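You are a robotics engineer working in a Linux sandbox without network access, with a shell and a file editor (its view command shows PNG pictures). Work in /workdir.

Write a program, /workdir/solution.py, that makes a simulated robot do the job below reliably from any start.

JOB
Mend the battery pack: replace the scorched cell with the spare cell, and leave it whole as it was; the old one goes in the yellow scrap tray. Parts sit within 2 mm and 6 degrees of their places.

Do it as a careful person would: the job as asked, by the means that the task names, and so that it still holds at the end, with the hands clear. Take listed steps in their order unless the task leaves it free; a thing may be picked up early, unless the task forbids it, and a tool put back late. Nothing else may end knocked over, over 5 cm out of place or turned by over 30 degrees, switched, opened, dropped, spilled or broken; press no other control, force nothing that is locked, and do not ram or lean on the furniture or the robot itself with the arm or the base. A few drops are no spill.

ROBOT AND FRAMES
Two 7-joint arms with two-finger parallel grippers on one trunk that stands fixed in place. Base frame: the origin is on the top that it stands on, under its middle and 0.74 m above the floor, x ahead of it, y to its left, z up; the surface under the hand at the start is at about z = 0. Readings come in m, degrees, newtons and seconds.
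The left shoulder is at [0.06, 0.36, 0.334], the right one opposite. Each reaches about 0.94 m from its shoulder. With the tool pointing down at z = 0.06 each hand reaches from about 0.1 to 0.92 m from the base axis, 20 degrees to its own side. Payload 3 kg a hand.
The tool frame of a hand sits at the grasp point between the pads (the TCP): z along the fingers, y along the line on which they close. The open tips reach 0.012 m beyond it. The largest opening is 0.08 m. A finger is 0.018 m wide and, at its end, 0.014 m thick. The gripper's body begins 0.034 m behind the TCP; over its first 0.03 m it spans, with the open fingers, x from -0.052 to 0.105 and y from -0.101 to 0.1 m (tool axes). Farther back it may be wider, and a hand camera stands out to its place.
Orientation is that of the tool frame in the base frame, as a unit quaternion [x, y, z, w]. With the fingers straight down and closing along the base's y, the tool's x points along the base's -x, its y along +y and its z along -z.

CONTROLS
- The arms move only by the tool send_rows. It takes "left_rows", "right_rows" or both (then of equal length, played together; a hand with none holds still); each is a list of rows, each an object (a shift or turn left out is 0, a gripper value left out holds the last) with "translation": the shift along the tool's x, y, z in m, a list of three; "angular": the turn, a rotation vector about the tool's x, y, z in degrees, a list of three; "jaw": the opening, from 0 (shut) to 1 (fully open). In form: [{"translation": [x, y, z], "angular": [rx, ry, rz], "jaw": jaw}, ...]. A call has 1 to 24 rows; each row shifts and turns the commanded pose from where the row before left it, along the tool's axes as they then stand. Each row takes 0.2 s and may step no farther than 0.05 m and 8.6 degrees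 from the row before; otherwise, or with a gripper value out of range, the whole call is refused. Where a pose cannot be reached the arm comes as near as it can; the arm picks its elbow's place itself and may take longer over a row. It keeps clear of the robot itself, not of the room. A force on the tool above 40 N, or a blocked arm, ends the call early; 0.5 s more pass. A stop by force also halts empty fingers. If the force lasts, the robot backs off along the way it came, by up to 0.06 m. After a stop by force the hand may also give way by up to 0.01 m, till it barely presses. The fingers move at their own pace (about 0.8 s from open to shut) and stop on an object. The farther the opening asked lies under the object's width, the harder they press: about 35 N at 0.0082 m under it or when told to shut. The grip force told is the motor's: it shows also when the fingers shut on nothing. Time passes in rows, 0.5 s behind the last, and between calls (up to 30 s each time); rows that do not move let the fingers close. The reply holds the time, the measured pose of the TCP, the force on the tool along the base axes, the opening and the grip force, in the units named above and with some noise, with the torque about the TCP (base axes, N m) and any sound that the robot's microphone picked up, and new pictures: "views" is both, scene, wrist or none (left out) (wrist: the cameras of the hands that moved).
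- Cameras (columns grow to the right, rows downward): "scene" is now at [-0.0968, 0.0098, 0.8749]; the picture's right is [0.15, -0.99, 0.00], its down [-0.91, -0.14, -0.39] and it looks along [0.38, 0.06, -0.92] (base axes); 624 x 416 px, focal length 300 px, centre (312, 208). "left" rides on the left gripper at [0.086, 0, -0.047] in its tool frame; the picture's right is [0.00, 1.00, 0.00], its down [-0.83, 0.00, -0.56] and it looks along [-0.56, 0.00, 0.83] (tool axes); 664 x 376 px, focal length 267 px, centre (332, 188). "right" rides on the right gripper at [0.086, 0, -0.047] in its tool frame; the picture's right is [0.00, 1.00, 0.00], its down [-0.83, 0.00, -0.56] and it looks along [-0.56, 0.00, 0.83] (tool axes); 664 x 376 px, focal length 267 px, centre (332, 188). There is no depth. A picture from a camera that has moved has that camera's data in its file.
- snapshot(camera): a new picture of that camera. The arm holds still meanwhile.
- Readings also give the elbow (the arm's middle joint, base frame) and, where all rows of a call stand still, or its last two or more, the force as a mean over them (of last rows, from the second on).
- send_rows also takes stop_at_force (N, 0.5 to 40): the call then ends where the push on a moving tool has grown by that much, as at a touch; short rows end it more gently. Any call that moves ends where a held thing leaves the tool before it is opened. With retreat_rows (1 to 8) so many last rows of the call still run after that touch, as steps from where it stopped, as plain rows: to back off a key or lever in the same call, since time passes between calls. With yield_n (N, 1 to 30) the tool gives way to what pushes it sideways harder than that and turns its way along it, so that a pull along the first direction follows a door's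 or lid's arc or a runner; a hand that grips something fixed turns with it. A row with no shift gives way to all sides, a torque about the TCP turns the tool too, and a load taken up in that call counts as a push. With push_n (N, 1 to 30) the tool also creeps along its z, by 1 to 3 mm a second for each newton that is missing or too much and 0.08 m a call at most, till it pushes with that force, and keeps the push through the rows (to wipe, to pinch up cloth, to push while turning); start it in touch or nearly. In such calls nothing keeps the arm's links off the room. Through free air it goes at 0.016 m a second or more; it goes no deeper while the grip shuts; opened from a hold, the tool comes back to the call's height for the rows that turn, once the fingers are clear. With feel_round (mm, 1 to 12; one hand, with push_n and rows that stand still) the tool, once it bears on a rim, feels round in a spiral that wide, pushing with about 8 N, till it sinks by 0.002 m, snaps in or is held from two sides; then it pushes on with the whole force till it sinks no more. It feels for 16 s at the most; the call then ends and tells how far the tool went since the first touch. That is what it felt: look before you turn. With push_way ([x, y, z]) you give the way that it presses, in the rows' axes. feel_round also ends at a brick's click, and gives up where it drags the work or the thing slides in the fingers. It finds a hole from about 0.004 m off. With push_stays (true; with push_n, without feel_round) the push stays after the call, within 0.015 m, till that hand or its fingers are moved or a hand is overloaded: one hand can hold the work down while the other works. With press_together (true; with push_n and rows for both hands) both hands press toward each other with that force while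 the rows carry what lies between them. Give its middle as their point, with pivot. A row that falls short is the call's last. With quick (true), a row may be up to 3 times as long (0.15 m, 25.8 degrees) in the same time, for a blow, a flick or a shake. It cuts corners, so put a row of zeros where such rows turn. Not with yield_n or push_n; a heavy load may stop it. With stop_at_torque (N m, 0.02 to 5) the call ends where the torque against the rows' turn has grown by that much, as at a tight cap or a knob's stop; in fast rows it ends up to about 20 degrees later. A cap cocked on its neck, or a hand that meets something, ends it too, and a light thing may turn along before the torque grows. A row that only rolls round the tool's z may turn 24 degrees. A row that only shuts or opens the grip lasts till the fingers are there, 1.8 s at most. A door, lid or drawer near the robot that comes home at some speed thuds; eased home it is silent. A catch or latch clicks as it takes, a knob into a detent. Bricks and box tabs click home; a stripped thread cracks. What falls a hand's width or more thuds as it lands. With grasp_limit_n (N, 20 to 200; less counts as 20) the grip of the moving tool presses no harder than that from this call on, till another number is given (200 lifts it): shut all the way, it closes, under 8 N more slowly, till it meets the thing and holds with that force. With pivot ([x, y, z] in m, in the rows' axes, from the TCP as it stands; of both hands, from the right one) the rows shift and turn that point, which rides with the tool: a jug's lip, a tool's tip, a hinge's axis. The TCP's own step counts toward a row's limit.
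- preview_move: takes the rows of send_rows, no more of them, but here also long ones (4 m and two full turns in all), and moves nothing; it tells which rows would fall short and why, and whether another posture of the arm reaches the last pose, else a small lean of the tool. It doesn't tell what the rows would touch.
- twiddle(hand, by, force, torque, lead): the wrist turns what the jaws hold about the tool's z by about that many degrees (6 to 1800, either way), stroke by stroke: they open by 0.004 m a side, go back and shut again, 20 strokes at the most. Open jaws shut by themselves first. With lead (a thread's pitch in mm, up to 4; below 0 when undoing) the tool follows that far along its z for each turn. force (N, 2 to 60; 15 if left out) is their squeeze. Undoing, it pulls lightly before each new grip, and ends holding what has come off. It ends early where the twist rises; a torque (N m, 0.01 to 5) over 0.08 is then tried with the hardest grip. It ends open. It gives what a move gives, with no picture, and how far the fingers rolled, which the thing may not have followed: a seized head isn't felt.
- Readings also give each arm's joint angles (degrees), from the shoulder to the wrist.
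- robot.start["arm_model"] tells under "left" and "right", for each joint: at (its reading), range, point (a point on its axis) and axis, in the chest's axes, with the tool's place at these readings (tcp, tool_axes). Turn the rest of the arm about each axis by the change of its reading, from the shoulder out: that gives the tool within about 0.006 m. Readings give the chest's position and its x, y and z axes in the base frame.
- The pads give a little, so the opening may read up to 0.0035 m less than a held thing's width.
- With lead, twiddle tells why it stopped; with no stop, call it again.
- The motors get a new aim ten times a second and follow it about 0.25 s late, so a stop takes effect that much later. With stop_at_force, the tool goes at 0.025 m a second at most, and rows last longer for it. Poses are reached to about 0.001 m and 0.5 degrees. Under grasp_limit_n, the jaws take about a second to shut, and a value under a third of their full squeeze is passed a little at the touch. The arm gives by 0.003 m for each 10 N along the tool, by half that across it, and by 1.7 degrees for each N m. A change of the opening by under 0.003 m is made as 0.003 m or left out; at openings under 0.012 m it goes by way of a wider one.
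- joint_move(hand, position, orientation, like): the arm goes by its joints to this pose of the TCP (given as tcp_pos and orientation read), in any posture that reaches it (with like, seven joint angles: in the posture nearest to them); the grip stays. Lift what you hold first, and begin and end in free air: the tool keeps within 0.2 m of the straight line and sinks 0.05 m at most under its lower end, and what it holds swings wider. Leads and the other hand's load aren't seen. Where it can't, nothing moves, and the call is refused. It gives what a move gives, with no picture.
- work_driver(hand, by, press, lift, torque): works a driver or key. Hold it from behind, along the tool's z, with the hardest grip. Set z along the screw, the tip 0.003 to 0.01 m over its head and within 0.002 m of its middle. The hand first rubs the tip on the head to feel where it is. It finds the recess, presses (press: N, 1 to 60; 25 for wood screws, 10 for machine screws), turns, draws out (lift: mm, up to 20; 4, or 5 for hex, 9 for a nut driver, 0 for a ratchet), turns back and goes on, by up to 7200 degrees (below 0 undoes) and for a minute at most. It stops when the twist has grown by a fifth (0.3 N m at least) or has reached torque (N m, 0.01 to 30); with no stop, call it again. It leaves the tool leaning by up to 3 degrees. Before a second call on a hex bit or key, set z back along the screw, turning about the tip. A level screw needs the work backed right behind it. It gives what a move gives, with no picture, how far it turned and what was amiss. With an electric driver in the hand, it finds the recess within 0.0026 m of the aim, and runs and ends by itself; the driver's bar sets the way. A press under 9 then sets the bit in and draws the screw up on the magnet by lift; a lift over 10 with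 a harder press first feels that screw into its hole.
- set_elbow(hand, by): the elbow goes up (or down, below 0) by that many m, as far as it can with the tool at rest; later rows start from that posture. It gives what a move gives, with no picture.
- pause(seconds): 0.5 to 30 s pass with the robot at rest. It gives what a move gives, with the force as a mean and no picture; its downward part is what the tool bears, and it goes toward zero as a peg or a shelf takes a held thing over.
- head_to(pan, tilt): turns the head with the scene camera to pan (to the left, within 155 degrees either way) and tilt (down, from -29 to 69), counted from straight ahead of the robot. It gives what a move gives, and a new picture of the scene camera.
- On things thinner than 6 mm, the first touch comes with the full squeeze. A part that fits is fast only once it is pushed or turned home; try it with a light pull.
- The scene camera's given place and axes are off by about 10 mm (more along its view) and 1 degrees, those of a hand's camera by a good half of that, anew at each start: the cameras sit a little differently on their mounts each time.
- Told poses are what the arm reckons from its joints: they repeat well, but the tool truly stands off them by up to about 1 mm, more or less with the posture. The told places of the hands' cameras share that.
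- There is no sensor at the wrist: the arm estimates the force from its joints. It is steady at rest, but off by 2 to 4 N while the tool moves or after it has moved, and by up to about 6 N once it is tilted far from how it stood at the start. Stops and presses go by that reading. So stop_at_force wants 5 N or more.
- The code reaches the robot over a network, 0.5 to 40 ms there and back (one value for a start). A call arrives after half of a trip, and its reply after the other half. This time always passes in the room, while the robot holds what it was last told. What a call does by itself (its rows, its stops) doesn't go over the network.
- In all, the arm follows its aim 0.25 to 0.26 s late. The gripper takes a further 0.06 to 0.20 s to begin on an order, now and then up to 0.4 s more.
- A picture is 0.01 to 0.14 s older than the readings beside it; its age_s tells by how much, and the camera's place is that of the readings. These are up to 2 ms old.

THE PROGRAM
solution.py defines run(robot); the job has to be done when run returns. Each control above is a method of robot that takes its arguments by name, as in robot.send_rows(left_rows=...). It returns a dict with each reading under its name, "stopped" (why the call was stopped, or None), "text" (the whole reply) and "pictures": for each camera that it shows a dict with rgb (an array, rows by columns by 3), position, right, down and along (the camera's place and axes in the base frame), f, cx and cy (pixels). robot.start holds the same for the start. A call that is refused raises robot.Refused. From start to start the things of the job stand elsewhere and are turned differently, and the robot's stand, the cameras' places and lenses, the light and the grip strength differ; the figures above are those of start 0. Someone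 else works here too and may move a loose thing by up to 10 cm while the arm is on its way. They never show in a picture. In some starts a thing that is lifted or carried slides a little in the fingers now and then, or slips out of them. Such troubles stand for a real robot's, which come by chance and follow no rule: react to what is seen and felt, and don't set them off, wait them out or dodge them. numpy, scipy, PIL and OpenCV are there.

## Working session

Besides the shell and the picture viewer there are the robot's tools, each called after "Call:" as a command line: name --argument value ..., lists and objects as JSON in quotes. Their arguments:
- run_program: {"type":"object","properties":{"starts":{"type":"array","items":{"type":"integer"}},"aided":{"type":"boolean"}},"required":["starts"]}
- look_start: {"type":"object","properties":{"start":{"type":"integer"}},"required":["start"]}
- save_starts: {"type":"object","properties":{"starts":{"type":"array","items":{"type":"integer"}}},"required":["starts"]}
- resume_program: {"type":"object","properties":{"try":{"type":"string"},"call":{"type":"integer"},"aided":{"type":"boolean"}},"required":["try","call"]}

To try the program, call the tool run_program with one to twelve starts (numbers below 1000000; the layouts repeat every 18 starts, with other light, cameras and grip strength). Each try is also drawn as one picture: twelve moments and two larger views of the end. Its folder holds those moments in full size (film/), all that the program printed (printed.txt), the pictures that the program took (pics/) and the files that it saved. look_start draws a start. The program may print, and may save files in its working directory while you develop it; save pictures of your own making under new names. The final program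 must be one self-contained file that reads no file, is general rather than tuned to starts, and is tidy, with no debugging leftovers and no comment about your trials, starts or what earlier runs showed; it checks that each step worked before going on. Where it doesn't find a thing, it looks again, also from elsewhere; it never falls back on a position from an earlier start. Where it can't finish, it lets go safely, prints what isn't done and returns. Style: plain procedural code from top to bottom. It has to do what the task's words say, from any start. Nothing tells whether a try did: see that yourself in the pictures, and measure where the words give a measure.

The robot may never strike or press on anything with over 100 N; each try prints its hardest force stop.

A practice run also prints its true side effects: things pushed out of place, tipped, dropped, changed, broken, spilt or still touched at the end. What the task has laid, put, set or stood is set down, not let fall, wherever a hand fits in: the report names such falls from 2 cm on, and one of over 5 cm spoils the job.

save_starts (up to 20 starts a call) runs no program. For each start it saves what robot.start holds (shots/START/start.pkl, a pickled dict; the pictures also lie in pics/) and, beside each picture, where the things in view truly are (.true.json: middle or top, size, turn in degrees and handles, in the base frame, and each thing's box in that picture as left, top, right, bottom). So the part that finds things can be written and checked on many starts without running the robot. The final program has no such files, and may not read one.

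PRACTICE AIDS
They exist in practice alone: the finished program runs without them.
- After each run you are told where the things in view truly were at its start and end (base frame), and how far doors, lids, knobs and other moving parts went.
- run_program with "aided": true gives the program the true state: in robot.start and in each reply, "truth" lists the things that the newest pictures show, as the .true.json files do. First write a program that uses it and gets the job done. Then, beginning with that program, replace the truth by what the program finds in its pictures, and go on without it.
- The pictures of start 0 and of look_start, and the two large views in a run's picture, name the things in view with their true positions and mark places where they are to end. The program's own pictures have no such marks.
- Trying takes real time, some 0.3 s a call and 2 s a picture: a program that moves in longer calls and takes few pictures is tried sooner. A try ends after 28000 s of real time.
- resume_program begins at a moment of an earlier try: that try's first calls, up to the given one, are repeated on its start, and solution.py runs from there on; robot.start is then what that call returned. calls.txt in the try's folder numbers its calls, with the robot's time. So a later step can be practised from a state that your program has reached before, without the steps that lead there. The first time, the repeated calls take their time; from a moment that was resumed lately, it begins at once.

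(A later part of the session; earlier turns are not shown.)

```bash
cd /workdir/src; cat f_job.py; cat build.sh t.sh t_o.py t_data.py
```

```text
# ---------------------------------------------------------------- handling

NAMES = {"pack": "pack", "cover": "cover", "board": "board", "spare": "spare cell", "scorched": "scorched cell"}
OVER_THE_WALLS = 0.0208
OVER_THE_PACK = 0.048
PRESS_LIMIT = 34.0


def holds(hand):
    return -0.0035 < float(reading(hand, "width")) - state["width"] < 0.0015


def check_hold(hand, name):
    if not holds(hand):
        raise Trouble("the %s is not in the %s hand" % (name, hand))


def hover(hand, name, grip, z=HOVER, alone=True):
    """Hovers over a thing till the hand's camera finds it where it is expected. Returns the last picture."""
    for _ in range(4):
        grasp = where(name) @ grip
        travel(hand, at_height(grasp, z), z - grasp[2, 3], alone=alone)
        shot = picture(hand, "above " + name)
        if measure(name, shot) < 0.015:
            return shot
    raise Trouble("the %s does not stay in one place" % name)


def take_hold(hand, name, grip, z=HOVER, alone=True):
    state["width"] = width_of(name, grip)
    set_opening(hand, state["width"] + 0.016)
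    for _ in range(3):
        hover(hand, name, grip, z, alone)
        settle(hand, at_height(where(name) @ grip, OVER_THE_PACK), 0.0008)
        moved = look_again(name, picture(hand, "close " + name))
        if moved is None or moved < 0.006:
            break
        rise(hand, z)
    grasp = where(name) @ grip
    if where(name)[2, 3] > 0.002:
        grasp = at_height(grasp, max(grasp[2, 3], OVER_THE_WALLS))
    settle(hand, at_height(grasp, OVER_THE_PACK), 0.0008)
    if not lower(hand, OVER_THE_PACK - grasp[2, 3], 8.0, 0.003) and tool(hand)[2, 3] > grasp[2, 3] + 0.002:
        raise Trouble("the %s hand met something over the %s" % (hand, name))
    set_opening(hand, 0.0)
    log("grip", hand, name, reading(hand, "width"), reading(hand, "grasp_force"), reading(hand, "force"), P(tool(hand)))  # DEBUG
    check_hold(hand, name)


def note_held(hand, name):
    state["in hand"] = inverse(tool(hand)) @ where(name)
    state["at"][name] = where(name)
    state["inside"].pop(name, None)
    state["held"][hand] = name


def lift(hand, name):
    if not rise(hand, CARRY + inverse(state["in hand"])[2, 3], 0.005):
        raise Trouble("the %s could not be lifted (%s)" % (name, state["reply"]["stopped"]))
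    check_hold(hand, name)


def pick(hand, name, grip):
    state["trying"] = kind_of(name, hand, grip)
    take_hold(hand, name, grip)
    note_held(hand, name)
    lift(hand, name)


def carry(hand, name, goal, exact=False):
    """Carries the held thing to above the tool pose, and looks how it sits in the fingers there."""
    grip = inverse(state["in hand"])
    travel(hand, lifted(goal, grip), CARRY + grip[2, 3] - goal[2, 3], load_of(name, grip))
    check_hold(hand, name)
    shot = picture(hand, "carry " + name)
    if not measure_held(hand, name, without(shot, ())) and exact:
        raise Trouble("it cannot be seen how the %s sits in the fingers" % name)
    return shot


def let_go(hand, name):
    T = tool(hand) @ state["in hand"]
    del state["held"][hand]
    set_opening(hand, state["width"] + 0.014)
    rise(hand, HOVER)
    return T


def set_down(hand, name, goal):
    carry(hand, name, goal @ inverse(state["in hand"]))
    grasp = goal @ inverse(state["in hand"])
    grasp = at_height(grasp, max(grasp[2, 3], goal[2, 3] + 0.013))
    settle(hand, shift(z=CARRY - goal[2, 3]) @ grasp, 0.002)
    lower(hand, CARRY - goal[2, 3], step=0.003)
    check_hold(hand, name)
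    log("set down", name, P(tool(hand)), "goal", P(grasp), reading(hand, "force"), bool(state["reply"]["stopped"]))  # DEBUG
    if tool(hand)[2, 3] > grasp[2, 3] + 0.004:
        lift(hand, name)
        state["clutter"] = np.vstack([state["clutter"], spread(goal, HALF[name])])
        raise Trouble("the %s met something on the way down" % name)
    state["at"][name] = levelled(name, let_go(hand, name), goal[2, 3])


def put_aside(hand):
    name, grip = state["held"][hand], inverse(state["in hand"])
    near = tool(hand) @ state["in hand"]
    goal = with_margins(lambda: next((T for T in table_spots(name, near) if can_handle(hand, name, T, grip)), None),
                        "there is no free place for the %s" % name)
    set_down(hand, name, goal)


def put_in(hand, name, place):
    """Lowers the held part onto its place in the pack, and keeps hold of it."""
    for _ in range(3):
        for _ in range(4):
            view = with_margins(lambda: side_view(hand, name, state["at"]["pack"], inverse(state["in hand"])),
                                "the %s hand has no view of the pack" % hand)
            if measure("pack", carry(hand, name, view, True)) < 0.005:
                break
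        goal = state["at"]["pack"] @ place
        carry(hand, name, goal @ inverse(state["in hand"]))
        grasp = goal @ inverse(state["in hand"])
        grasp = at_height(grasp, max(grasp[2, 3], OVER_THE_WALLS))
        depth = HEIGHT["pack"] + 0.003 - place[2, 3] if name != "spare" else 0.026
        settle(hand, shift(z=depth) @ grasp)
        state["sounds"].clear()
        lower(hand, depth)
        left = tool(hand)[2, 3] - grasp[2, 3]
        log("put in", name, P(tool(hand)), "left %.4f" % left, reading(hand, "force"), bool(state["reply"]["stopped"]))  # DEBUG
        check_hold(hand, name)
        if press_home(hand) if name == "cover" and left < 0.004 else left < 0.0015:
            return
        lift(hand, name)
    raise Trouble("the %s does not go into its place" % name)


def press_home(hand):
    """Presses the cover down, a little harder each time. Tells whether it has snapped in."""
    for _ in range(16):
        force = reading(hand, "force")[2]
        if heard("snap") or force > PRESS_LIMIT or not follow(hand, shift(z=-0.002 if force < 12 else -0.001) @ state["aim"][hand], [1, 1]):
            break
        log("press", P(tool(hand)), reading(hand, "force"))  # DEBUG
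    follow(hand, tool(hand), [1, 1, 1])
    return heard("snap")


def move_aside(name, suits=lambda T: True):
    """Takes a thing to a free place on the table that suits."""
    start, exact = where(name), where(name)[2, 3] > 0.002
    hand, grip, goal = with_margins(lambda: plan_move(name, start, filter(suits, table_spots(name, start)), exact=exact),
                                    "no hand can take the %s to a free place" % name, MARGINS[1:])
    log("move aside", name, hand, P(grip), "to", P(goal), state["margin"])  # DEBUG
    pick(hand, name, grip)
    set_down(hand, name, goal)


def plan_to(name, goals, into_pack=False):
    """Plans a thing's move to one of the goals; where no hand can do that at once, it is first laid elsewhere."""
    def plan(start):
        return plan_move(name, start, goals, into_pack, into_pack or start[2, 3] > 0.002)
    for _ in range(2):
        found = with_margins(lambda: plan(where(name)))
        if found is not None:
            log("plan", name, found[0], P(found[1]), P(found[2]), state["margin"])  # DEBUG
            return found
        move_aside(name, plan)
    raise Trouble("no hand can take the %s to its place" % name)


def fit(name, place):
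    """Puts a loose part into its place in the pack."""
    make_room()
    hand, grip, _ = plan_to(name, [state["at"]["pack"] @ place], True)
    pick(hand, name, grip)
    put_in(hand, name, place)
    released = let_go(hand, name)
    del state["at"][name]
    state["inside"][name] = place
    if not sits_right(name, picture(hand, "check " + name)):
        del state["inside"][name]
        state["at"][name] = released
        raise Trouble("the %s does not sit right" % name)


def make_room():
    """Carries the pack to where the hands can work on it, if they cannot where it lies."""
    state["margin"], start = MARGINS[2], state["at"]["pack"]
    if not workable(start):
        state.setdefault("home", start)
        hand, grip, goal = with_margins(lambda: plan_move("pack", start, work_spots(start)),
                                        "there is no place to work on the pack", MARGINS[1:])
        log("make room", hand, P(grip), P(goal), state["margin"])  # DEBUG
        pick(hand, "pack", grip)
        set_down(hand, "pack", goal)


# ---------------------------------------------------------------- the job

def look_round():
    for hand in HANDS:
        rise(hand, 0.34, 0.03)
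    for hand in HANDS:
        park(hand)
    survey()
    for hand in HANDS[::-1]:
        calibrate(hand)
    survey()


def take_cover_off():
    if "cover" not in state["inside"]:
        return
    make_room()
    holder, hold, pull = with_margins(lambda: plan_pull(state["at"]["pack"]), "the hands cannot both reach the pack")
    puller = OTHER[holder]
    log("pull", holder, P(hold), P(pull), state["margin"])  # DEBUG
    take_hold(holder, "pack", hold)
    take_hold(puller, "pack", pull, 0.065, False)
    if abs(apply(inverse(where("pack")), tool(holder)[:3, 3])[0]) < 0.1165:
        raise Trouble("the %s hand holds the cover too" % holder)
    state["sounds"].clear()
    on_the_pack = tool(puller)
    for _ in range(10):
        if heard("pop") or -reading(puller, "force")[2] > PRESS_LIMIT:
            break
        follow(puller, shift(z=0.002) @ state["aim"][puller], [1, 1])
        log("pulling", P(tool(puller)), reading(puller, "force"), reading(holder, "force"))  # DEBUG
    if not heard("pop"):
        straight(puller, on_the_pack, 0.003)
        raise Trouble("the cover does not come off")
    note_held(puller, "cover")
    state["in hand"] = inverse(on_the_pack) @ where("cover")
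    set_opening(holder, state["width"] + 0.014)
    rise(holder, HOVER)
    park(holder)
    lift(puller, "cover")
    put_aside(puller)


def take_board_off():
    if "board" in state["inside"]:
        make_room()
        move_aside("board")


def scrap_old_cell():
    if state["scrapped"]:
        return
    make_room()
    if state["bay"] is None:
        hand, grip = with_margins(lambda: next(iter(holds_for("scorched", where("pack") @ shift(z=CELL_SEAT), True)), None),
                                  "no hand can look into the pack")
        state["trying"] = kind_of("scorched", hand, grip)
        state["bay"] = scorched_bay(hover(hand, "pack", grip))
        state["inside"]["scorched"] = shift(state["bay"], 0, CELL_SEAT)
    hand, grip, goal = plan_to("scorched", tray_spots())
    pick(hand, "scorched", grip)
    for _ in range(4):
        moved = measure("tray", carry(hand, "scorched", goal @ grip))
        goal = with_margins(lambda: next((T for T in tray_spots() if can_handle(hand, "scorched", T, grip)), None),
                            "the %s hand does not reach the tray" % hand)
        if moved < 0.015:
            break
    set_down(hand, "scorched", goal)
    if not lies_in_tray(picture(hand, "in tray")):
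        raise Trouble("the scorched cell is not seen in the tray")
    state["scrapped"] = True
    del state["at"]["scorched"]


def put_spare_in():
    fit("spare", shift(state["bay"], 0, CELL_SEAT))


def put_board_on():
    fit("board", shift(z=BOARD_SEAT))


def put_cover_on():
    fit("cover", shift(z=COVER_SEAT))


def put_pack_back():
    home = state.get("home", where("pack"))
    distance, angle = difference(home, where("pack"))
    if distance > 0.025 or angle > 12:
        near = [shift(x, y) @ home for x in (0, 0.012, -0.012, 0.025, -0.025) for y in (0, 0.012, -0.012, 0.025, -0.025)]
        near.sort(key=lambda T: difference(T, home)[0])
        goals = [T for T in near if room(T, HALF["pack"], obstacles("pack")) > 0.006]
        if not goals:
            raise Trouble("the pack's old place is taken")
        hand, grip, goal = plan_to("pack", goals)
        pick(hand, "pack", grip)
        set_down(hand, "pack", goal)
        measure("pack", picture(hand, "back"))


def recover():
    """Empties the hands and looks where everything lies."""
    state["failed"].append(state.pop("trying", None))
    for hand in HANDS:
        if hand not in state["held"] or not holds(hand):
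            state["held"].pop(hand, None)
            set_opening(hand, max(0.03, float(reading(hand, "width")) + 0.014))
            rise(hand, HOVER)
    for hand in list(state["held"]):
        lift(hand, state["held"][hand])
        put_aside(hand)
    survey()


STEPS = (look_round, take_cover_off, take_board_off, scrap_old_cell, put_spare_in, put_board_on, put_cover_on,
         put_pack_back)


def run(robot):
    state.clear()
    state.update(robot=robot, reply=robot.start, sounds=[], margin=MARGINS[0], chance=np.random.default_rng(0), at={},
                 inside={"cover": shift(z=COVER_SEAT), "board": shift(z=BOARD_SEAT)}, held={}, failed=[], bay=None,
                 scrapped=False, mount={hand: np.eye(4) for hand in HANDS}, calibrated=set())
    state["aim"] = {hand: tool(hand) for hand in HANDS}
    try:
        for step in STEPS:
            for attempt in range(5):
                try:
                    log("STEP", step.__name__)
                    if attempt:
                        recover()
                    step()
                    break
                except Trouble as trouble:
                    log("TROUBLE", trouble)
            else:
                log("FAILED")
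                return
        for hand in HANDS:
            park(hand)
        log("DONE")
    except Exception:
        import traceback
        log("CRASH", traceback.format_exc())
    finally:
        print(" | ".join(state.get("summary", []))[-700:])
        import pickle
        pickle.dump(state.get("shots"), open("shots.pkl", "wb"))
#!/bin/bash
cd /workdir/src; cat a_head.py b_arm.py c_move.py d_plan.py e_see.py e_look.py e_debug.py f_job.py > ../solution.py; python3 -m pyflakes ../solution.py 2>/dev/null || python3 -m py_compile ../solution.py
#!/bin/bash
cd /workdir/src; f=$1; shift; cat a_head.py b_arm.py d_plan.py e_see.py e_look.py t_data.py $f > /tmp/t_$f; OMP_NUM_THREADS=1 python3 /tmp/t_$f "$@"
# overlays from the program's own state: run/number/name[/truth]
ims=[]
for key in sys.argv[1:]:
    r,num,name,*how=key.split("/")
    s=load(r)[int(num)]
    state.update(s["state"])
    sh=shot_of(s)
    T=where(name) if not how else truth_of(s,name)
    if name in s["held"].values() and not how: T=s["tool"][s["camera"]]@state["in hand"]
    for h,n in s["held"].items(): state["at"][n]=s["tool"][h]@state["in hand"]
    sh=without(sh,set(state["at"])-{name,"pack"})
    shape=shape_of(name)
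    if name in state["inside"]:
        sh["ground"]="black"; shape=cell(0,1e-9) if name=="spare" else shape
    F,q=adjust([sh],shape,T,FLAT,reaches=(3,2,2))
    print(key,V(inverse(T)@F),q)
    ims.append(overlay(sh,shape,F,2,(0,0,664,376)).resize((930,526)))
sheet(ims,"/workdir/v/a1.png")


import pickle, glob, json, sys
from PIL import Image, ImageDraw
TRUE = {"pack": "battery pack shell", "cover": "pack cover", "board": "protection board", "spare": "spare cell",
        "scorched": "scorched cell", "tray": "yellow scrap tray"}


def true_frame(t):
    return flat(t["centre"][0], t["centre"][1], t["centre"][2] - t["size"][2] / 2, t["yaw"])


def truth_of(s, name):
    for t in s["truth"]:
        if t["name"] == TRUE[name]:
            return true_frame(t)


def P(T):
    return "(%.4f %.4f %.4f %.1f)" % (*T[:3, 3], wrap(yaw_of(T)))


def V(T):
    return np.concatenate([T[:3, 3] * 1000, np.degrees(Rotation.from_matrix(T[:3, :3]).as_rotvec())]).round(2)


def load(run):
    S = pickle.load(open("/workdir/runs/%s/shots.pkl" % run, "rb"))
    F = [f for f in sorted(glob.glob("/workdir/runs/%s/pics/*.png" % run)) if "/000_" not in f]
    for s, f in zip(S, F):
        s["file"] = f
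    return S


def shot_of(s):
    raw = dict(s["cam"], rgb=np.asarray(Image.open(s["file"]).convert("RGB")))
    shot = develop(raw, s["camera"])
    if s["camera"] != "scene":
        blank_fingers(shot, s["tool"][s["camera"]], s["width"][s["camera"]])
    return shot


def overlay(shot, shape, T, scale=3, box=None, gamma=0.7):
    rgb = np.clip(shot["rgb"] - 8, 0, 255) / 255
    rgb = (255 * rgb ** gamma * (0.7 + 0.3 * shot["free"][..., None])).astype(np.uint8)
    im = Image.fromarray(rgb).resize((rgb.shape[1] * scale, rgb.shape[0] * scale), Image.BICUBIC)
    d = ImageDraw.Draw(im)
    pts, got, _, w, _ = find_edges(shot, shape, T, 2)
    px = project(shot, apply(inverse(eye(shot)) @ T, pts))
    for p, g, ww in zip(px, got, w):
        x, y = (p + 0.5) * scale
        ok = ww > 0.3 and np.linalg.norm(p - g) < 0.8
        d.rectangle([x - 0.5, y - 0.5, x + 0.5, y + 0.5], fill=(0, 255, 0) if ok else (255, 0, 255))
    if box is None:
        lo, hi = px.min(0) - 12, px.max(0) + 12
        box = (max(0, lo[0]), max(0, lo[1]), min(rgb.shape[1], hi[0]), min(rgb.shape[0], hi[1]))
    im = im.crop(tuple(int(b * scale) for b in box))
    return im if shot["camera"] == "scene" else im.rotate(180)


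def sheet(ims, out, width=1900):
    x = y = h = 0
    places = []
    for im in ims:
        if x + im.width > width and x:
            x, y, h = 0, y + h, 0
        places.append((x, y))
        x, h = x + im.width + 4, max(h, im.height + 4)
    M = Image.new("RGB", (max(p[0] + i.width for p, i in zip(places, ims)), y + h))
    for p, im in zip(places, ims):
        M.paste(im, p)
    M.save(out)


np.set_printoptions(suppress=True, linewidth=160)
state["mount"] = {c: np.eye(4) for c in ("left", "right", "scene")}
RUNS = ["015_start%d" % k for k in range(1, 10)]


def calibrate_run(S, closed, say=True):
    out = {}
    for hand in HANDS:
        state["mount"][hand] = np.eye(4)
        ss = [s for s in S if s["tag"] == "calibrate" and s["camera"] == hand]
        if len(ss) < 2:
            continue
        shots = [shot_of(s) for s in ss]
        T = next(t for t in (truth_of(s, "pack") for s in ss + S) if t is not None)
        each = [adjust([sh], closed, T, (0.01, 0.01, 0.006, 0.015, 0.015, 0.02), reaches=(20, 12, 6, 3, 2)) for sh in shots]
        F, q = adjust(shots, closed, T, (0.02, 0.02, 0, 0, 0, 0.05), (0.006,) * 3 + (0.012,) * 3, reaches=(3, 3, 2), starts=[e[0] for e in each])
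        found, miss, w = state["last"]
        if say:
            print(hand, len(shots), np.round([e[1] for e in each], 2), "q %.2f rms %.2f" % (q, np.sqrt(np.mean(miss[w > 0.5] ** 2))), V(state["mount"][hand]), V(inverse(T) @ F)[[0, 1, 5]])
        out[hand] = shots, F
    return out


def ortho(shot, T, z, half, res=0.0002, gamma=0.7):
    x, y = np.meshgrid(np.arange(-half[0], half[0], res), -np.arange(-half[1], half[1], res))
    px = project(shot, apply(inverse(eye(shot)) @ T, np.dstack([x, y, x * 0 + z])))
    return (255 * (np.clip(sample(shot["rgb"], px) - 8, 0, 255) / 255) ** gamma).astype(np.uint8)


def mounts(run):
    try:
        all_ = pickle.load(open("/tmp/mounts.pkl", "rb"))
    except Exception:
        all_ = {}
    if run not in all_:
        calibrate_run(load(run), shell() + cover(0.008), False)
        all_[run] = dict(state["mount"])
        pickle.dump(all_, open("/tmp/mounts.pkl", "wb"))
    state["mount"] = dict(all_[run])


def ruled(rgb, half, res, step=0.005):
    im = Image.fromarray(rgb)
    d = ImageDraw.Draw(im)
    for i in range(-int(half[0] / step), int(half[0] / step) + 1):
        u = (i * step + half[0]) / res
        d.line([u, 0, u, 22 if i % 2 == 0 else 10], fill=(255, 0, 0))
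    for i in range(-int(half[1] / step), int(half[1] / step) + 1):
        v = (i * step + half[1]) / res
        d.line([0, v, 15, v], fill=(255, 0, 0))
    return im


FLAT = (0.004, 0.004, 0, 0, 0, 0.03)


def shape_in(name, s):
    if name != "pack":
        return {"board": board, "spare": cell, "cover": cover, "tray": tray, "scorched": scorched}[name]()
    if "cover" in s["inside"] or s["tag"] == "check cover":
        return shell() + cover(0.008)
    out = shell() + dividers() + cell(-0.072, 0.003) + cell(0.072, 0.003)
    if "spare" in s["inside"] or s["tag"] == "check spare":
        out += cell(0, 0.003)
    elif s["tag"] in ("above board", "above pack", "bays", "above scorched", "carry cover", "carry board"):
        out += scorched(0, 0.003)
    if "board" in s["inside"] or s["tag"] == "check board":
        out += board(0.021)
    return out


def blank_thing(sh, n, T, m=0.003):
    blank_out(sh, apply(T, [(x * (HALF[n][0] + m), y * (HALF[n][1] + m), zz) for x in (1, -1) for y in (1, -1) for zz in (-m, HEIGHT[n] + m)]))

state["calibrated"] = set(HANDS)


def start_shot(k):
    st = pickle.load(open("/workdir/shots/%d/start.pkl" % k, "rb"))
    shot = develop(st["pictures"]["scene"], "scene")
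    T = json.load(open("/workdir/shots/%d/pics/000_scene.true.json" % k))
    return st, shot, {"truth": T if isinstance(T, list) else T.get("things", T)}


def leaflet_truth(s):
    for t in s["truth"]:
        if t["name"] == "leaflet" and t["centre"][1] > -0.4:
            return at_height(true_frame(t), 0) @ shift(y=-0.0965)
```

```bash
cd /workdir; ls runs | tail -8; cut -c1-210 runs/018_start0/log.txt | head -150
```

```text
015_start5
015_start6
015_start7
015_start8
015_start9
018_start0
018_start10
018_start11
[   0.0] STEP look_round
[   8.2] leaflet (0.4500 0.0575 0.0000 -89.2) 0.74 None
[   8.2] see #0 right survey : pack q 0.99 (0.2907 0.0032 0.0103 -52.2)  err [6.1 5.1 9.8 | 0.1 -0.2 0.8] tilt 0 
[   8.2] see #0 right survey : spare q 0.94 (0.2259 -0.2720 0.0062 176.4)  err [-12.4 3.7 6.2 | -0.0 -0.0 2.4] tilt 0 
[   8.2] see #0 right survey : tray q 0.70 (0.2908 0.2462 0.0057 -51.4)   
[  15.9] view right (0.2779 0.0066 0.0092 -52.3) 0.98
[  19.2] view right (0.2829 0.0111 0.0098 -52.3) 0.95
[  22.6] view right (0.2882 0.0057 0.0093 -52.3) 1.00
[  25.0] view right (0.2868 0.0022 0.0092 -52.3) 0.99
[  27.2] view right (0.2829 0.0015 0.0097 -52.3) 0.94
[  27.2] mount right [3.2 -6.8 5.6 | 0.5 0.1 0.7] [(10, np.float32(0.41)), (10, np.float32(-0.6))]
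[  27.2] see #5 right calibrate : pack q 0.97 (0.2829 0.0063 0.0000 -52.8) d [-7.2 -4.2 0.0 | 0.0 0.0 -0.6] err [-1.1 0.7 -0.5 | 0.0 0.0 0.2] tilt 0 
[  38.0] view left (0.2846 0.0019 0.0057 -52.7) 0.78
[  41.3] view left (0.2875 0.0073 0.0054 -52.7) 0.97
[  44.6] view left (0.2825 0.0096 0.0058 -52.7) 0.86
[  46.9] view left (0.2805 0.0076 0.0056 -52.8) 0.99
[  49.1] view left (0.2799 0.0048 0.0054 -52.8) 1.00
[  49.1] mount left [-0.5 1.6 6.7 | 0.5 -0.3 0.2] [(10, np.float32(0.49)), (10, np.float32(-1.06))]
[  49.1] see #10 left calibrate : pack q 0.93 (0.2836 0.0057 0.0000 -53.1) d [0.9 0.2 0.0 | 0.0 0.0 -0.2] err [-0.2 0.9 -0.5 | 0.0 0.0 -0.1] tilt 0 
[  55.9] leaflet (0.4350 0.0625 0.0000 -90.8) 0.86 None
[  55.9] see #11 right survey : pack q 0.99 (0.2829 0.0070 0.0000 -52.9)  err [-1.7 1.1 -0.5 | -0.0 0.0 0.1] tilt 0 
[  55.9] see #11 right survey : spare q 0.92 (0.2142 -0.2646 -0.0002 175.1)  err [0.1 -2.4 -0.2 | -0.0 -0.0 1.1] tilt 0 
[  55.9] see #11 right survey : tray q 0.70 (0.2847 0.2490 -0.0006 -52.3)   
[  55.9] STEP take_cover_off
[  55.9] pull right (0.1200 0.0000 0.0220 -180.0) (-0.0150 0.0000 0.0250 0.0) 0.014
[  62.2] see #12 right above pack : pack q 0.98 (0.2829 0.0063 0.0001 -52.8) d [0.6 -0.5 0.1 | 0.0 -0.0 0.0] err [-1.1 0.7 -0.4 | 0.0 -0.0 0.2] tilt 0 
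[  63.9] see #13 right close pack : pack q 0.90 (0.2826 0.0062 -0.0003 -52.7) d [-0.1 -0.3 -0.3 | -0.0 -0.1 0.1] err [-1.2 0.4 -0.8 | -0.0 -0.1 0.3] tilt 0 
[  68.8] grip right pack 0.0336 34.7 [ 0.3  1.4 -0.2] (0.3549 -0.0888 0.0222 127.1)
[  73.4] see #14 left above pack : pack q 0.92 (0.2840 0.0053 -0.0001 -52.8) d [1.7 0.6 -0.1 | -0.0 0.0 -0.1] err [0.4 1.0 -0.6 | -0.0 0.0 0.2] tilt 0 
[  74.9] see #15 left close pack : pack q 0.93 (0.2841 0.0052 -0.0001 -52.8) d [0.0 -0.0 -0.1 | -0.0 0.0 0.0] err [-0.1 0.2 -0.6 | -0.0 0.0 0.2] tilt 0 
[  81.8] grip left pack 0.0336 35.2 [-0.8  1.6  2.7] (0.2745 0.0170 0.0250 -53.2)
[  82.7] pulling (0.2744 0.0171 0.0260 -53.2) [-0.3  0.8 -2.1] [-0.3  1.3 -2.2]
[  83.7] pulling (0.2744 0.0171 0.0275 -53.1) [ 0.1  2.1 -5.3] [0.4 0.  0.7]
[  84.6] pulling (0.2744 0.0172 0.0284 -53.1) [-0.2  2.  -7.9] [-0.5  0.3  2.1]
[  85.5]    >> send_rows heard: pop
[  85.5] pulling (0.2746 0.0165 0.0328 -53.2) [-0.7  1.6 -0.6] [ 1.7  0.2 -1.4]
[  95.5] see #16 left carry cover : cover q 0.63 (0.1697 -0.0805 0.0393 -72.9) d [0.1 -0.0 -0.5 | -0.0 0.3 -0.0] err [0.7 0.5 -0.2 | -0.0 0.2 0.1] tilt 0 
[ 100.3] set down cover (0.1647 -0.0654 0.0174 -73.2) goal (0.1650 -0.0654 0.0174 -73.2) [0.  0.9 2.1] False
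[ 103.1] STEP take_board_off
[ 103.1] move aside board left (0.0000 0.0000 0.0132 0.0) to (0.3300 0.0600 0.0000 -52.8) 0.014
[ 105.8] see #17 left above board : pack q 0.89 (0.2839 0.0059 -0.0001 -52.8) d [-0.7 0.3 -0.1 | 0.0 0.0 0.0] err [-0.2 1.3 -0.6 | 0.0 0.0 0.2] tilt 0 
[ 107.8] see #18 left close board : pack q 0.83 (0.2841 0.0053 -0.0002 -52.8) d [0.6 -0.2 -0.2 | 0.0 0.0 0.0] err [0.4 1.0 -0.7 | 0.0 0.0 0.2] tilt 0 
[ 112.0] grip left board 0.0148 35.0 [0.  1.4 1. ] (0.2838 0.0054 0.0345 -52.9)
[ 114.8] see #19 left carry board : board q 0.94 (0.3305 0.0600 0.0415 -52.9) d [0.4 0.5 1.2 | -0.0 -0.1 -0.1] err [0.3 0.4 -0.0 | -0.0 -0.1 0.1] tilt 0 
[ 119.5] set down board (0.3295 0.0599 0.0134 -52.9) goal (0.3290 0.0601 0.0130 -52.8) [-1.4  1.3  2.6] False
[ 122.5] STEP scrap_old_cell
[ 124.1] see #20 left above pack : pack q 0.81 (0.2838 0.0058 -0.0003 -52.8) d [-0.6 0.1 -0.3 | -0.0 -0.0 -0.0] err [-0.2 1.2 -0.8 | -0.0 -0.0 0.2] tilt 0 
[ 124.1] blue shares [1.   0.   0.95]
[ 124.1] plan scorched right (0.0000 0.0000 0.0178 0.0) (0.2847 0.2490 0.0040 -52.3) 0.028
[ 131.1] see #21 right above scorched : pack q 0.90 (0.2827 0.0064 -0.0001 -52.6) d [-1.1 -0.6 -0.1 | 0.1 -0.0 0.2] err [-1.3 0.6 -0.6 | 0.1 -0.0 0.4] tilt 0 
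[ 132.9] see #22 right close scorched : pack q 0.74 (0.2830 0.0059 -0.0001 -52.6) d [0.6 0.0 -0.1 | 0.0 0.0 -0.0] err [-0.7 0.6 -0.6 | 0.0 0.0 0.4] tilt 0 
[ 138.1] grip right scorched 0.0167 35.4 [ 0.2 -0.8 -1. ] (0.2828 0.0059 0.0204 -52.7)
[ 143.2] see #23 right carry scorched : scorched q 0.59 (0.2847 0.2494 0.0397 -52.4) d [-0.7 0.2 0.1 | -0.0 1.1 -0.0] err [-1.3 0.6 -0.3 | -0.1 0.7 0.6] tilt 4 
[ 143.2] see #23 right carry scorched : tray q 0.55 (0.2825 0.2536 -0.0001 -52.0) d [-5.0 1.1 -0.1 | 0.0 -0.0 0.3] err [-4.3 0.3 -0.6 | 0.0 -0.0 -0.0] tilt 0 
[ 144.2] see #24 right carry scorched : scorched q 0.63 (0.2825 0.2539 0.0373 -51.9) d [-0.5 0.0 -2.7 | -0.0 5.7 -0.0] err [-1.8 0.7 -2.7 | -0.0 5.8 0.1] tilt 4 
[ 149.0] set down scorched (0.2820 0.2541 0.0248 -52.0) goal (0.2814 0.2544 0.0240 -52.1) [ 0.3  1.4 -1.2] False
[ 151.8] in tray 0.77 0.71 (-0.0019 0.0017 0.0039 0.0)
[ 151.8] STEP put_spare_in
[ 151.8] plan spare left (0.0000 0.0000 0.0155 0.0) (0.2830 0.0059 0.0030 -52.6) 0.028
[ 161.7] see #26 left above spare : spare q 0.84 (0.2138 -0.2669 -0.0002 174.0) d [0.1 2.3 -0.2 | -0.0 -0.0 -1.2] err [0.2 -0.1 -0.2 | -0.0 -0.0 -0.0] tilt 0 
[ 163.3] see #27 left close spare : spare q 0.86 (0.2140 -0.2667 -0.0000 174.1) d [-0.1 -0.2 -0.0 | -0.0 -0.0 0.1] err [0.1 -0.3 -0.0 | -0.0 -0.0 0.1] tilt 0 
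[ 168.8] grip left spare 0.0169 35.0 [0.1 2.  2.8] (0.2141 -0.2666 0.0150 174.0)
[ 174.0] see #28 left carry spare : spare q 0.57 (0.3040 0.0858 0.0407 -52.5) d [-0.9 0.0 0.8 | -0.0 -0.8 0.1] err [0.8 0.7 0.7 | -0.1 -0.6 -0.5] tilt 2 
[ 174.0] see #28 left carry spare : pack q 0.61 (0.2835 0.0053 -0.0003 -52.8) d [0.7 0.0 -0.3 | 0.1 0.2 -0.2] err [0.0 0.6 -0.8 | 0.1 0.2 0.2] tilt 0 
[ 176.6] see #29 left carry spare : spare q 0.47 (0.2837 0.0053 0.0396 -52.9) d [-0.2 0.2 -0.2 | -0.0 -0.0 -0.0] err [0.2 0.7 0.6 | 0.1 -0.4 0.1] tilt 2 
[ 183.7] put in spare (0.2837 0.0038 0.0210 -53.0) left 0.0002 [-0.6  1.8  2.1] False
[ 186.6] see #30 left check spare : pack q 0.85 (0.2837 0.0054 0.0001 -52.8) d [-0.0 0.2 0.1 | -0.0 -0.0 0.0] err [0.1 0.8 -0.4 | -0.0 -0.0 0.2] tilt 0 
[ 186.6] sits spare 0.78 [-1.0 0.5 1.9 | -0.0 3.3 -0.1] [0.0011 0.0006 0.0037]
[ 186.6] see #30 left check spare : spare q 0.78 (0.2835 0.0065 0.0049 -52.9) d [-1.0 0.5 1.9 | -0.0 3.3 -0.1] err [-0.8 -0.1 1.9 | -0.0 3.3 0.1] tilt 11 
[ 186.6] STEP put_board_on
[ 186.6] plan board left (0.0000 0.0000 0.0132 0.0) (0.2836 0.0054 0.0210 -52.8) 0.028
[ 189.5] see #31 left above board : board q 0.98 (0.3302 0.0599 -0.0003 -52.9) d [-0.2 -0.1 -0.3 | -0.0 0.1 -0.0] err [0.8 0.9 -0.8 | -0.0 0.1 0.1] tilt 0 
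[ 191.1] see #32 left close board : board q 0.98 (0.3298 0.0598 -0.0004 -52.9) d [-0.2 -0.4 -0.4 | -0.0 0.1 -0.0] err [0.6 0.5 -0.9 | -0.0 0.1 0.1] tilt 0 
[ 196.5] grip left board 0.0148 35.1 [ 0.9 -0.5  1.5] (0.3299 0.0602 0.0126 -53.0)
[ 199.8] see #33 left carry board : board q 0.94 (0.3055 0.0851 0.0400 -53.0) d [0.1 0.8 0.2 | -0.0 0.0 -0.1] err [0.2 0.4 -0.5 | -0.0 0.0 -0.0] tilt 0 
[ 199.8] see #33 left carry board : pack q 0.24 (0.2840 0.0053 -0.0002 -55.3) d [0.3 0.3 -0.2 | 0.0 0.1 -2.5] err [0.4 1.0 -0.7 | 0.0 0.1 -2.3] tilt 0 
[ 199.8] TROUBLE the pack is not where it was
[ 199.8] STEP put_board_on
[ 202.9] see #34 left carry board : board q 0.94 (0.3296 0.0604 0.0387 -53.0) d [0.1 -0.0 -0.7 | 0.0 0.1 -0.0] err [0.1 0.7 -0.8 | 0.0 0.1 -0.0] tilt 0 
[ 207.6] set down board (0.3290 0.0601 0.0131 -53.0) goal (0.3294 0.0602 0.0131 -53.0) [-0.2  1.1  2.4] False
[ 216.7] leaflet (0.4350 0.0600 0.0000 -90.8) 0.85 None
[ 216.7] see #35 right survey : pack q 0.93 (0.2832 0.0069 -0.0002 -52.6)  err [-1.4 1.3 -0.7 | 0.0 -0.0 0.4] tilt 0 
[ 216.7] see #35 right survey : cover q 0.89 (0.1684 -0.0785 0.0000 -72.6)  err [-1.6 -0.2 -0.5 | 0.0 0.0 0.4] tilt 0 
[ 216.7] see #35 right survey : board q 0.78 (0.3288 0.0612 -0.0000 -52.9)  err [-1.0 0.6 -0.5 | -0.0 0.0 0.1] tilt 0 
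[ 216.7] see #35 right survey : tray q 0.69 (0.2848 0.2488 -0.0005 -52.4)   
[ 216.7] plan board right (0.0000 0.0000 0.0132 0.0) (0.2832 0.0069 0.0210 -52.6) 0.028
[ 221.8] see #36 right above board : board q 0.96 (0.3287 0.0603 -0.0001 -52.9) d [0.7 -0.6 -0.1 | -0.0 0.0 -0.0] err [-0.4 -0.0 -0.6 | -0.0 0.0 0.1] tilt 0 
[ 223.3] see #37 right close board : board q 0.95 (0.3287 0.0606 -0.0001 -52.8) d [-0.3 0.2 -0.1 | 0.0 0.1 0.1] err [-0.7 0.1 -0.6 | 0.0 0.1 0.2] tilt 0 
[ 228.6] grip right board 0.0148 34.5 [ 0.9  1.1 -1.3] (0.3285 0.0608 0.0127 -52.9)
[ 231.8] see #38 right carry board : board q 0.91 (0.3047 0.0858 0.0395 -52.2) d [0.0 -0.0 -0.2 | -0.0 0.0 0.1] err [-0.8 0.3 0.0 | 0.0 -0.1 -0.2] tilt 1 
[ 231.8] see #38 right carry board : pack q 0.63 (0.2830 0.0058 -0.0003 -52.7) d [0.7 -0.8 -0.3 | -0.0 0.2 -0.1] err [-0.7 0.5 -0.8 | -0.0 0.2 0.3] tilt 0 
[ 234.4] see #39 right carry board : board q 0.55 (0.2830 0.0062 0.0402 -52.2) d [-0.1 0.1 0.2 | -0.0 0.1 0.0] err [-0.9 0.7 -0.3 | 0.1 0.2 -0.2] tilt 1 
[ 240.3] put in board (0.2827 0.0060 0.0343 -52.5) left 0.0006 [2.1 2.4 0.8] False
[ 243.0] see #40 right check board : pack q 0.93 (0.2831 0.0058 -0.0000 -52.6) d [-0.0 0.1 -0.0 | 0.1 0.1 0.1] err [-0.6 0.6 -0.5 | 0.1 0.1 0.4] tilt 0 
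[ 243.0] sits board 0.80 [-0.0 0.1 0.1 | -0.0 0.2 0.4] [0.0001 0.0006 0.0003]
[ 243.0] see #40 right check board : board q 0.80 (0.2831 0.0058 0.0211 -52.2) d [-0.0 0.1 0.1 | -0.0 0.2 0.4] err [-1.2 -0.2 -0.4 | -0.0 0.2 -0.2] tilt 0 
[ 243.0] STEP put_cover_on
[ 243.0] plan cover left (0.0000 0.0000 0.0170 0.0) (0.2831 0.0058 0.0080 -52.6) 0.028
[ 250.8] see #41 left above cover : cover q 0.93 (0.1693 -0.0792 -0.0001 -72.9) d [0.9 0.7 -0.1 | -0.0 0.2 -0.3] err [-0.7 0.5 -0.6 | -0.0 0.2 0.1] tilt 0 
[ 252.4] see #42 left close cover : cover q 0.96 (0.1694 -0.0794 -0.0002 -72.9) d [0.2 0.0 -0.2 | -0.0 0.1 -0.0] err [-0.5 0.5 -0.7 | -0.0 0.1 0.1] tilt 0 
[ 257.7] grip left cover 0.0336 34.8 [0.3 1.3 0.4] (0.1692 -0.0790 0.0174 -72.9)
[ 261.9] see #43 left carry cover : cover q 0.73 (0.3055 0.0851 0.0395 -52.4) d [0.4 0.2 -0.1 | -0.1 0.0 -0.0] err [0.2 0.4 -0.0 | -0.1 -0.1 -0.4] tilt 0 
[ 261.9] see #43 left carry cover : pack q 0.60 (0.2838 0.0045 -0.0007 -52.8) d [1.4 -0.2 -0.7 | 0.0 0.1 -0.2] err [0.9 0.3 -1.2 | 0.0 0.1 0.2] tilt 0 
[ 265.4] see #44 left carry cover : cover q 0.83 (0.2839 0.0045 0.0404 -52.5) d [0.3 0.2 0.1 | -0.0 -0.2 0.0] err [1.0 0.4 -0.1 | -0.3 -0.0 -0.5] tilt 0 
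[ 272.4]    >> send_rows stopped in row 15 (left hand): the force on the tool changed by as much as was asked; the commanded pose now lies on the row's line, as far along as the tool got
[ 272.4] put in cover (0.2830 0.0056 0.0267 -52.5) left 0.0012 [-0.9  0.3  1.4] True
[ 273.3] press (0.2831 0.0052 0.0266 -52.6) [-1.4  1.5  6.3]
[ 274.2] press (0.2832 0.0051 0.0265 -52.6) [-1.8  1.  11.3]
[ 275.2] press (0.2835 0.0050 0.0264 -52.6) [-3.   3.3 17.1]
[ 276.1] press (0.2836 0.0049 0.0264 -52.6) [-2.8  2.8 16.9]
[ 277.0] press (0.2837 0.0049 0.0263 -52.6) [-3.7  3.9 19.9]
[ 277.9]    >> send_rows heard: snap
[ 277.9] press (0.2833 0.0054 0.0255 -52.6) [-2.8  6.5 21.2]
[ 281.8] see #45 left check cover : pack q 0.93 (0.2839 0.0057 -0.0000 -52.6) d [-0.9 0.9 -0.0 | 0.0 0.0 0.2] err [0.0 1.2 -0.5 | 0.0 0.0 0.4] tilt 0 
[ 281.8] sits cover 0.75 [-0.2 0.0 0.1 | -0.0 0.2 -0.0] [0.0002 0.     0.0005]
[ 281.8] see #45 left check cover : cover q 0.75 (0.2839 0.0058 0.0081 -52.6) d [-0.2 0.0 0.1 | -0.0 0.2 -0.0] err [-0.1 1.2 -0.4 | -0.0 0.2 0.4] tilt 0 
[ 281.8] STEP put_pack_back
[ 285.1] DONE
```

```bash
cd /workdir; grep -n "pull\|grip \|TROUBLE" runs/018_start11/log.txt | cut -c1-200 | head -40; grep -n "pull\|grip " runs/018_start10/log.txt | cut -c1-200 | head -20; ls; ls notes* 2>/dev/null
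```

```text
28:[  72.9] grip right pack 0.0338 30.0 [-0.2  0.9  0. ] (0.1717 0.0870 0.0152 -115.2)
31:[  86.4] pull left (-0.1200 0.0000 0.0220 0.0) (0.0300 -0.0000 0.0250 -180.0) 0.028
34:[ 105.6] grip left pack 0.0338 29.8 [-1.6  0.7  0.4] (0.2209 0.0809 0.0215 -95.5)
37:[ 115.2] grip right pack 0.0336 29.5 [-0.7  2.9 -2.2] (0.2086 -0.0687 0.0250 85.1)
38:[ 116.2] pulling (0.2079 -0.0687 0.0259 84.9) [-0.9  1.8 -4.4] [ 0.5  1.6 -0.6]
39:[ 117.1] pulling (0.2079 -0.0692 0.0274 84.9) [-1.5  2.3 -4.8] [0.6 1.2 1.1]
40:[ 118.0] pulling (0.2082 -0.0692 0.0284 84.9) [-0.9  0.4 -6.6] [1.1 1.5 2.8]
41:[ 119.0] pulling (0.2088 -0.0691 0.0310 85.1) [-1.8  0.  -8.4] [1.8 1.9 3.7]
42:[ 119.9] pulling (0.2088 -0.0692 0.0331 84.9) [-1.6  2.4 -8.9] [1.3 0.9 3.9]
43:[ 120.8] pulling (0.2083 -0.0694 0.0344 84.9) [-0.9  2.4 -9.1] [0.5 0.2 3.6]
44:[ 121.8] pulling (0.2090 -0.0690 0.0365 85.1) [-1.9  1.4 -9. ] [1.1 0.7 3.4]
45:[ 122.7] pulling (0.2087 -0.0693 0.0388 84.9) [-3.   1.  -8.1] [ 1.1 -0.6  3.4]
46:[ 123.6] pulling (0.2085 -0.0691 0.0407 84.9) [-1.   2.8 -8.9] [ 0.4 -1.1  3.3]
47:[ 124.5] pulling (0.2088 -0.0692 0.0427 84.9) [ 1.1  2.6 -8.7] [ 0.6 -1.5  3.5]
48:[ 126.5] TROUBLE the cover does not come off
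54:[ 138.3] pull left (-0.1200 0.0000 0.0220 0.0) (0.0300 -0.0000 0.0250 -180.0) 0.028
57:[ 152.2] grip left pack 0.0338 30.4 [-0.1  0.9  1.1] (0.2222 0.0799 0.0222 -95.3)
60:[ 162.9] grip right pack 0.0338 30.0 [-4.   0.6  1.5] (0.2098 -0.0687 0.0253 85.1)
61:[ 163.8] pulling (0.2096 -0.0689 0.0261 84.9) [-2.6  1.1 -4. ] [ 1.4  0.4 -0.4]
62:[ 164.8] pulling (0.2096 -0.0692 0.0279 85.1) [-0.8  2.6 -6. ] [0.9 0.4 1.2]
63:[ 165.7] pulling (0.2099 -0.0694 0.0287 85.1) [-1.4  2.  -8.8] [1.2 0.6 2.9]
64:[ 166.6] pulling (0.2102 -0.0692 0.0306 85.1) [-2.5  1.  -8.1] [1.4 0.5 4.7]
65:[ 167.6] pulling (0.2104 -0.0695 0.0329 85.1) [-1.6  2.1 -8.8] [ 1.  -0.8  4.5]
66:[ 168.5] pulling (0.2103 -0.0692 0.0347 85.1) [-2.   3.2 -8.4] [1.4 0.4 4.6]
67:[ 169.4] pulling (0.2096 -0.0691 0.0368 84.9) [-2.4  2.6 -8.2] [0.2 0.6 4.2]
68:[ 170.3] pulling (0.2097 -0.0690 0.0392 84.9) [-2.6  0.9 -8.4] [ 0.1 -0.6  4. ]
69:[ 171.3] pulling (0.2100 -0.0694 0.0403 84.9) [-2.1  2.6 -7.6] [ 0.2 -1.4  4.2]
70:[ 172.2] pulling (0.2098 -0.0695 0.0425 84.9) [-1.6  3.9 -8.4] [ 0.4 -1.8  4.5]
71:[ 174.2] TROUBLE the cover does not come off
77:[ 186.3] pull left (-0.1200 0.0000 0.0220 0.0) (0.0300 -0.0000 0.0250 -180.0) 0.028
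80:[ 200.0] grip left pack 0.0338 30.2 [-1.8  1.7  0. ] (0.2233 0.0801 0.0222 -95.3)
83:[ 211.9] grip right pack 0.0338 30.1 [-3.4  0.4  0.7] (0.2113 -0.0692 0.0249 84.9)
84:[ 212.8] pulling (0.2110 -0.0694 0.0260 84.8) [-2.6  1.  -0.5] [ 1.6 -1.5  1.2]
85:[ 213.7] pulling (0.2116 -0.0695 0.0278 84.9) [-3.5  1.5 -8.3] [3.5 0.  3.2]
86:[ 214.7] pulling (0.2116 -0.0697 0.0288 84.9) [-3.4  1.6 -8.4] [2.4 0.3 3.2]
87:[ 215.6] pulling (0.2115 -0.0695 0.0312 84.9) [-4.2  0.4 -9.5] [1.7 0.7 5.1]
88:[ 216.5] pulling (0.2115 -0.0690 0.0330 84.9) [-2.6  0.7 -9.7] [2.2 1.6 5.3]
89:[ 217.4] pulling (0.2114 -0.0695 0.0349 84.9) [-1.7  1.7 -9.2] [ 1.6 -0.4  5.3]
90:[ 218.4] pulling (0.2111 -0.0692 0.0380 84.9) [-1.9  1.3 -7.7] [ 1.7 -0.5  5.6]
91:[ 219.3] pulling (0.2116 -0.0694 0.0390 85.1) [-2.2  2.  -8.9] [2.6 0.1 6.1]
28:[  77.8] grip right pack 0.0338 30.2 [-1.2  0.6  1.4] (0.1492 0.0482 0.0148 -108.2)
31:[  89.9] pull right (0.1200 0.0000 0.0220 -180.0) (0.0000 0.0000 0.0250 0.0) 0.008
34:[ 102.4] grip right pack 0.0338 30.2 [-0.4  0.7  1.2] (0.1940 -0.0593 0.0221 91.6)
37:[ 114.6] grip left pack 0.0334 30.1 [ 0.8 -0.6  0.4] (0.1905 0.0608 0.0253 -88.2)
38:[ 115.5] pulling (0.1907 0.0611 0.0256 -88.2) [ 0.9 -1.  -1.4] [-0.7  0.6  0.8]
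39:[ 116.5] pulling (0.1907 0.0614 0.0274 -88.2) [-0.1 -0.8 -4.6] [-0.7 -0.2  2.6]
40:[ 117.4] pulling (0.1910 0.0612 0.0289 -88.2) [-1.1  0.4 -8.3] [-0.2 -1.1  4.8]
42:[ 118.3] pulling (0.1903 0.0606 0.0327 -88.2) [-0.2 -0.1 -0.7] [-2.2 -2.8  6.6]
49:[ 154.1] grip right board 0.0148 29.7 [0.  1.1 2. ] (0.1896 0.0612 0.0344 -88.1)
58:[ 176.3] grip right scorched 0.0167 30.0 [-0.5  0.4  1.8] (0.1885 0.0615 0.0206 -88.1)
68:[ 211.1] grip right spare 0.0171 30.3 [-0.9  0.1  1. ] (0.3002 0.0907 0.0145 -134.1)
__pycache__
base.py
kin.py
main.py
montage.py
pics
rot.py
runs
shots
solution.py
src
start0
t1.py
t2.py
t3.py
tri.py
v
```

```bash
cd /workdir/src; cat t_plan.py; cat t_h.py; cat t_x.py | head -50; cat t_cv.py
```

```text
import json,time,pickle
np.set_printoptions(suppress=True,linewidth=200,precision=3)
print(tool_at('left',PARKED))
def P(T): return '(%.3f %.3f %.0f)'%(T[0,3],T[1,3],wrap(yaw_of(T)))
for i in range(18):
    L=json.load(open(f'../shots/{i}/pics/000_scene.true.json'))['things']
    state['reply']=pickle.load(open(f'../shots/{i}/start.pkl','rb'))
    T={t['name']:t for t in L if t['name']!='leaflet' or t['centre'][1]>-0.4}
    F=lambda n:flat(*T[n].get('centre',T[n].get('top'))[:2],0,T[n]['yaw'])
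    state['leaflet']=F('leaflet')@shift(y=-0.0965)
    state['inside']={'scorched':0}; state['at']={'pack':F('battery pack shell'),'spare':F('spare cell'),'tray':F('scrap')}
    state['clutter']=np.vstack([spread(F('leaflet'),(0.21,0.0965),0.012)]+([spread(F('spare cell rest'),(0.038,0.018))] if 'spare cell rest' in T else []))
    t=time.time(); pack=state['at']['pack']; out=f'{i} {P(pack)}'
    state['margin']=MARGINS[1]
    if not workable(pack):
        planner=lambda: plan_move('pack',pack,work_spots(pack))
        hand,grip,pack=with_margins(planner,'x'); state['at']['pack']=pack
        out+=f' -> {P(pack)} by {hand} {P(grip)} m={state["margin"]}'
    holder,hold,pull=with_margins(lambda:plan_pull(pack),'y')
    out+=f' holder {holder} {P(hold)} {P(pull)} m={state["margin"]}'
    for bay in BAYS:
        B=pack@shift(bay,0,CELL_SEAT)
        try: r=with_margins(lambda:plan_move('scorched',B,tray_spots()),'z')[0][0]+str(MARGINS.index(state['margin']))
        except Trouble: r='--'
        try: r+=with_margins(lambda:plan_move('spare',state['at']['spare'],[B],True),'z')[0][0]+str(MARGINS.index(state['margin']))
        except Trouble: r+='--'
        out+=' '+r
    print(out,round(time.time()-t,1))
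rng=np.random.default_rng(1)
res={}
ims=[]
for r in RUNS:
    mounts(r)
    for s in load(r):
        w=s["tag"].split()
        if w[0]!="carry" or truth_of(s,w[1]) is None: continue
        name=w[1]; tl=s["tool"][s["camera"]]
        T=truth_of(s,name)
        H=inverse(tl)@T
        G=inverse(H)
        H0=inverse(downward(G[0,3],0,G[2,3],180*round(yaw_of(G)/180)))
        sh=shot_of(s)
        shape=shape_in(name,s)
        row=[int(r[-1]),int(s["file"].split("/")[-1][:3]),round(yaw_of(G)/180)%2]
        for k in range(2):
            near=tl@H0@shift(rng.uniform(-0.004,0.004),0,rng.uniform(-0.002,0.002))
            F,q=refine(sh,shape,near,(0.003,0.0003,0.003,0.005,0.05,0.005),0.015)
            row+=[*V(inverse(tl@H0)@F)[[0,1,2,4]],q]
        res.setdefault(name,[]).append(row)
for k,v in res.items():
    print(k); print(np.round(v,2)[::2 if len(v)>14 else 1])
rng = np.random.default_rng(0)
res = {}
for r in RUNS[int(sys.argv[1])::2]:
    mounts(r)
    for s in load(r):
        names = []
        w = s["tag"].split()
        if s["tag"] == "survey":
            names = [n for n in ("pack", "tray", "spare", "cover", "board") if n not in s["inside"]]
        elif w[0] == "above":
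            names = ["pack" if w[1] in s["inside"] else w[1]]
        elif w[0] == "check" or s["tag"] == "pull":
            names = ["pack"]
        elif s["tag"] == "carry scorched":
            names = ["tray"]
        elif w[0] == "carry" and truth_of(s, "pack") is not None and w[1] != "pack" and 0.06 < abs(apply(inverse(truth_of(s, "pack")), s["tool"][s["camera"]][:3, 3])[1]) < 0.07:
            names = ["pack"]
        if names:
            sh = shot_of(s)
            for h, n in s["held"].items():
                if truth_of(s, n) is not None:
                    blank_thing(sh, n, truth_of(s, n))
        for name in names:
            T = truth_of(s, name)
            if T is None:
                continue
            T = at_height(T, 0)
            shape = shape_in(name, s)
            near = shift(*rng.uniform(-0.07, 0.07, 2)) @ T @ flat(0, 0, 0, rng.uniform(-40, 40))
            t0 = time.time()
            F, q = locate(sh, shape, near, 0.12, 180 if name == "spare" else 90)
            t1, score = time.time(), state["score"]
            e1 = V(inverse(T) @ F)[[0, 1, 5]]
            gone = dict(sh, free=sh["free"].copy())
            if s["camera"] == "scene":
                blank_thing(gone, name, F, 0.008)
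                if name != "pack" and truth_of(s, "pack") is not None:
                    blank_thing(gone, "pack", truth_of(s, "pack") @ inverse(T) @ F, 0.01)
                _, fq = locate(gone, shape, flat(0.33, 0.05, 0, 0), (0.28, 0.52), 180 if name == "spare" else 90)
            else:
                blank_thing(gone, name, F, 0.004)
                _, fq = locate(gone, shape, near, 0.12, 180 if name == "spare" else 90)
            res.setdefault((s["tag"], name), []).append([score, q, state["score"], fq, *e1, t1 - t0])
            if (abs(e1).max() > 2.2 and s["camera"] != "scene") or abs(e1).max() > 45 or abs(e1[2]) > 6:
                print(s["file"][14:], s["tag"], name, "%.2f %.2f" % (score, q), e1)
pickle.dump(res, open("/tmp/res%s.pkl" % sys.argv[1], "wb"))
state.update(calibrated=set(),margin=0.014)
for k in range(18):
    st,sh,s=start_shot(k)
    state["leaflet"]=leaflet_truth(s); state["at"]={"pack":at_height(truth_of(s,"pack"),0)}
    out=[]
    for h in HANDS:
        v=calibration_views(h)
        out.append([(round(wrap(yaw_of(T)-yaw_of(state["at"]["pack"])))%360, round(T[2,3]*100)) for T in v])
    print(k,*out)
```

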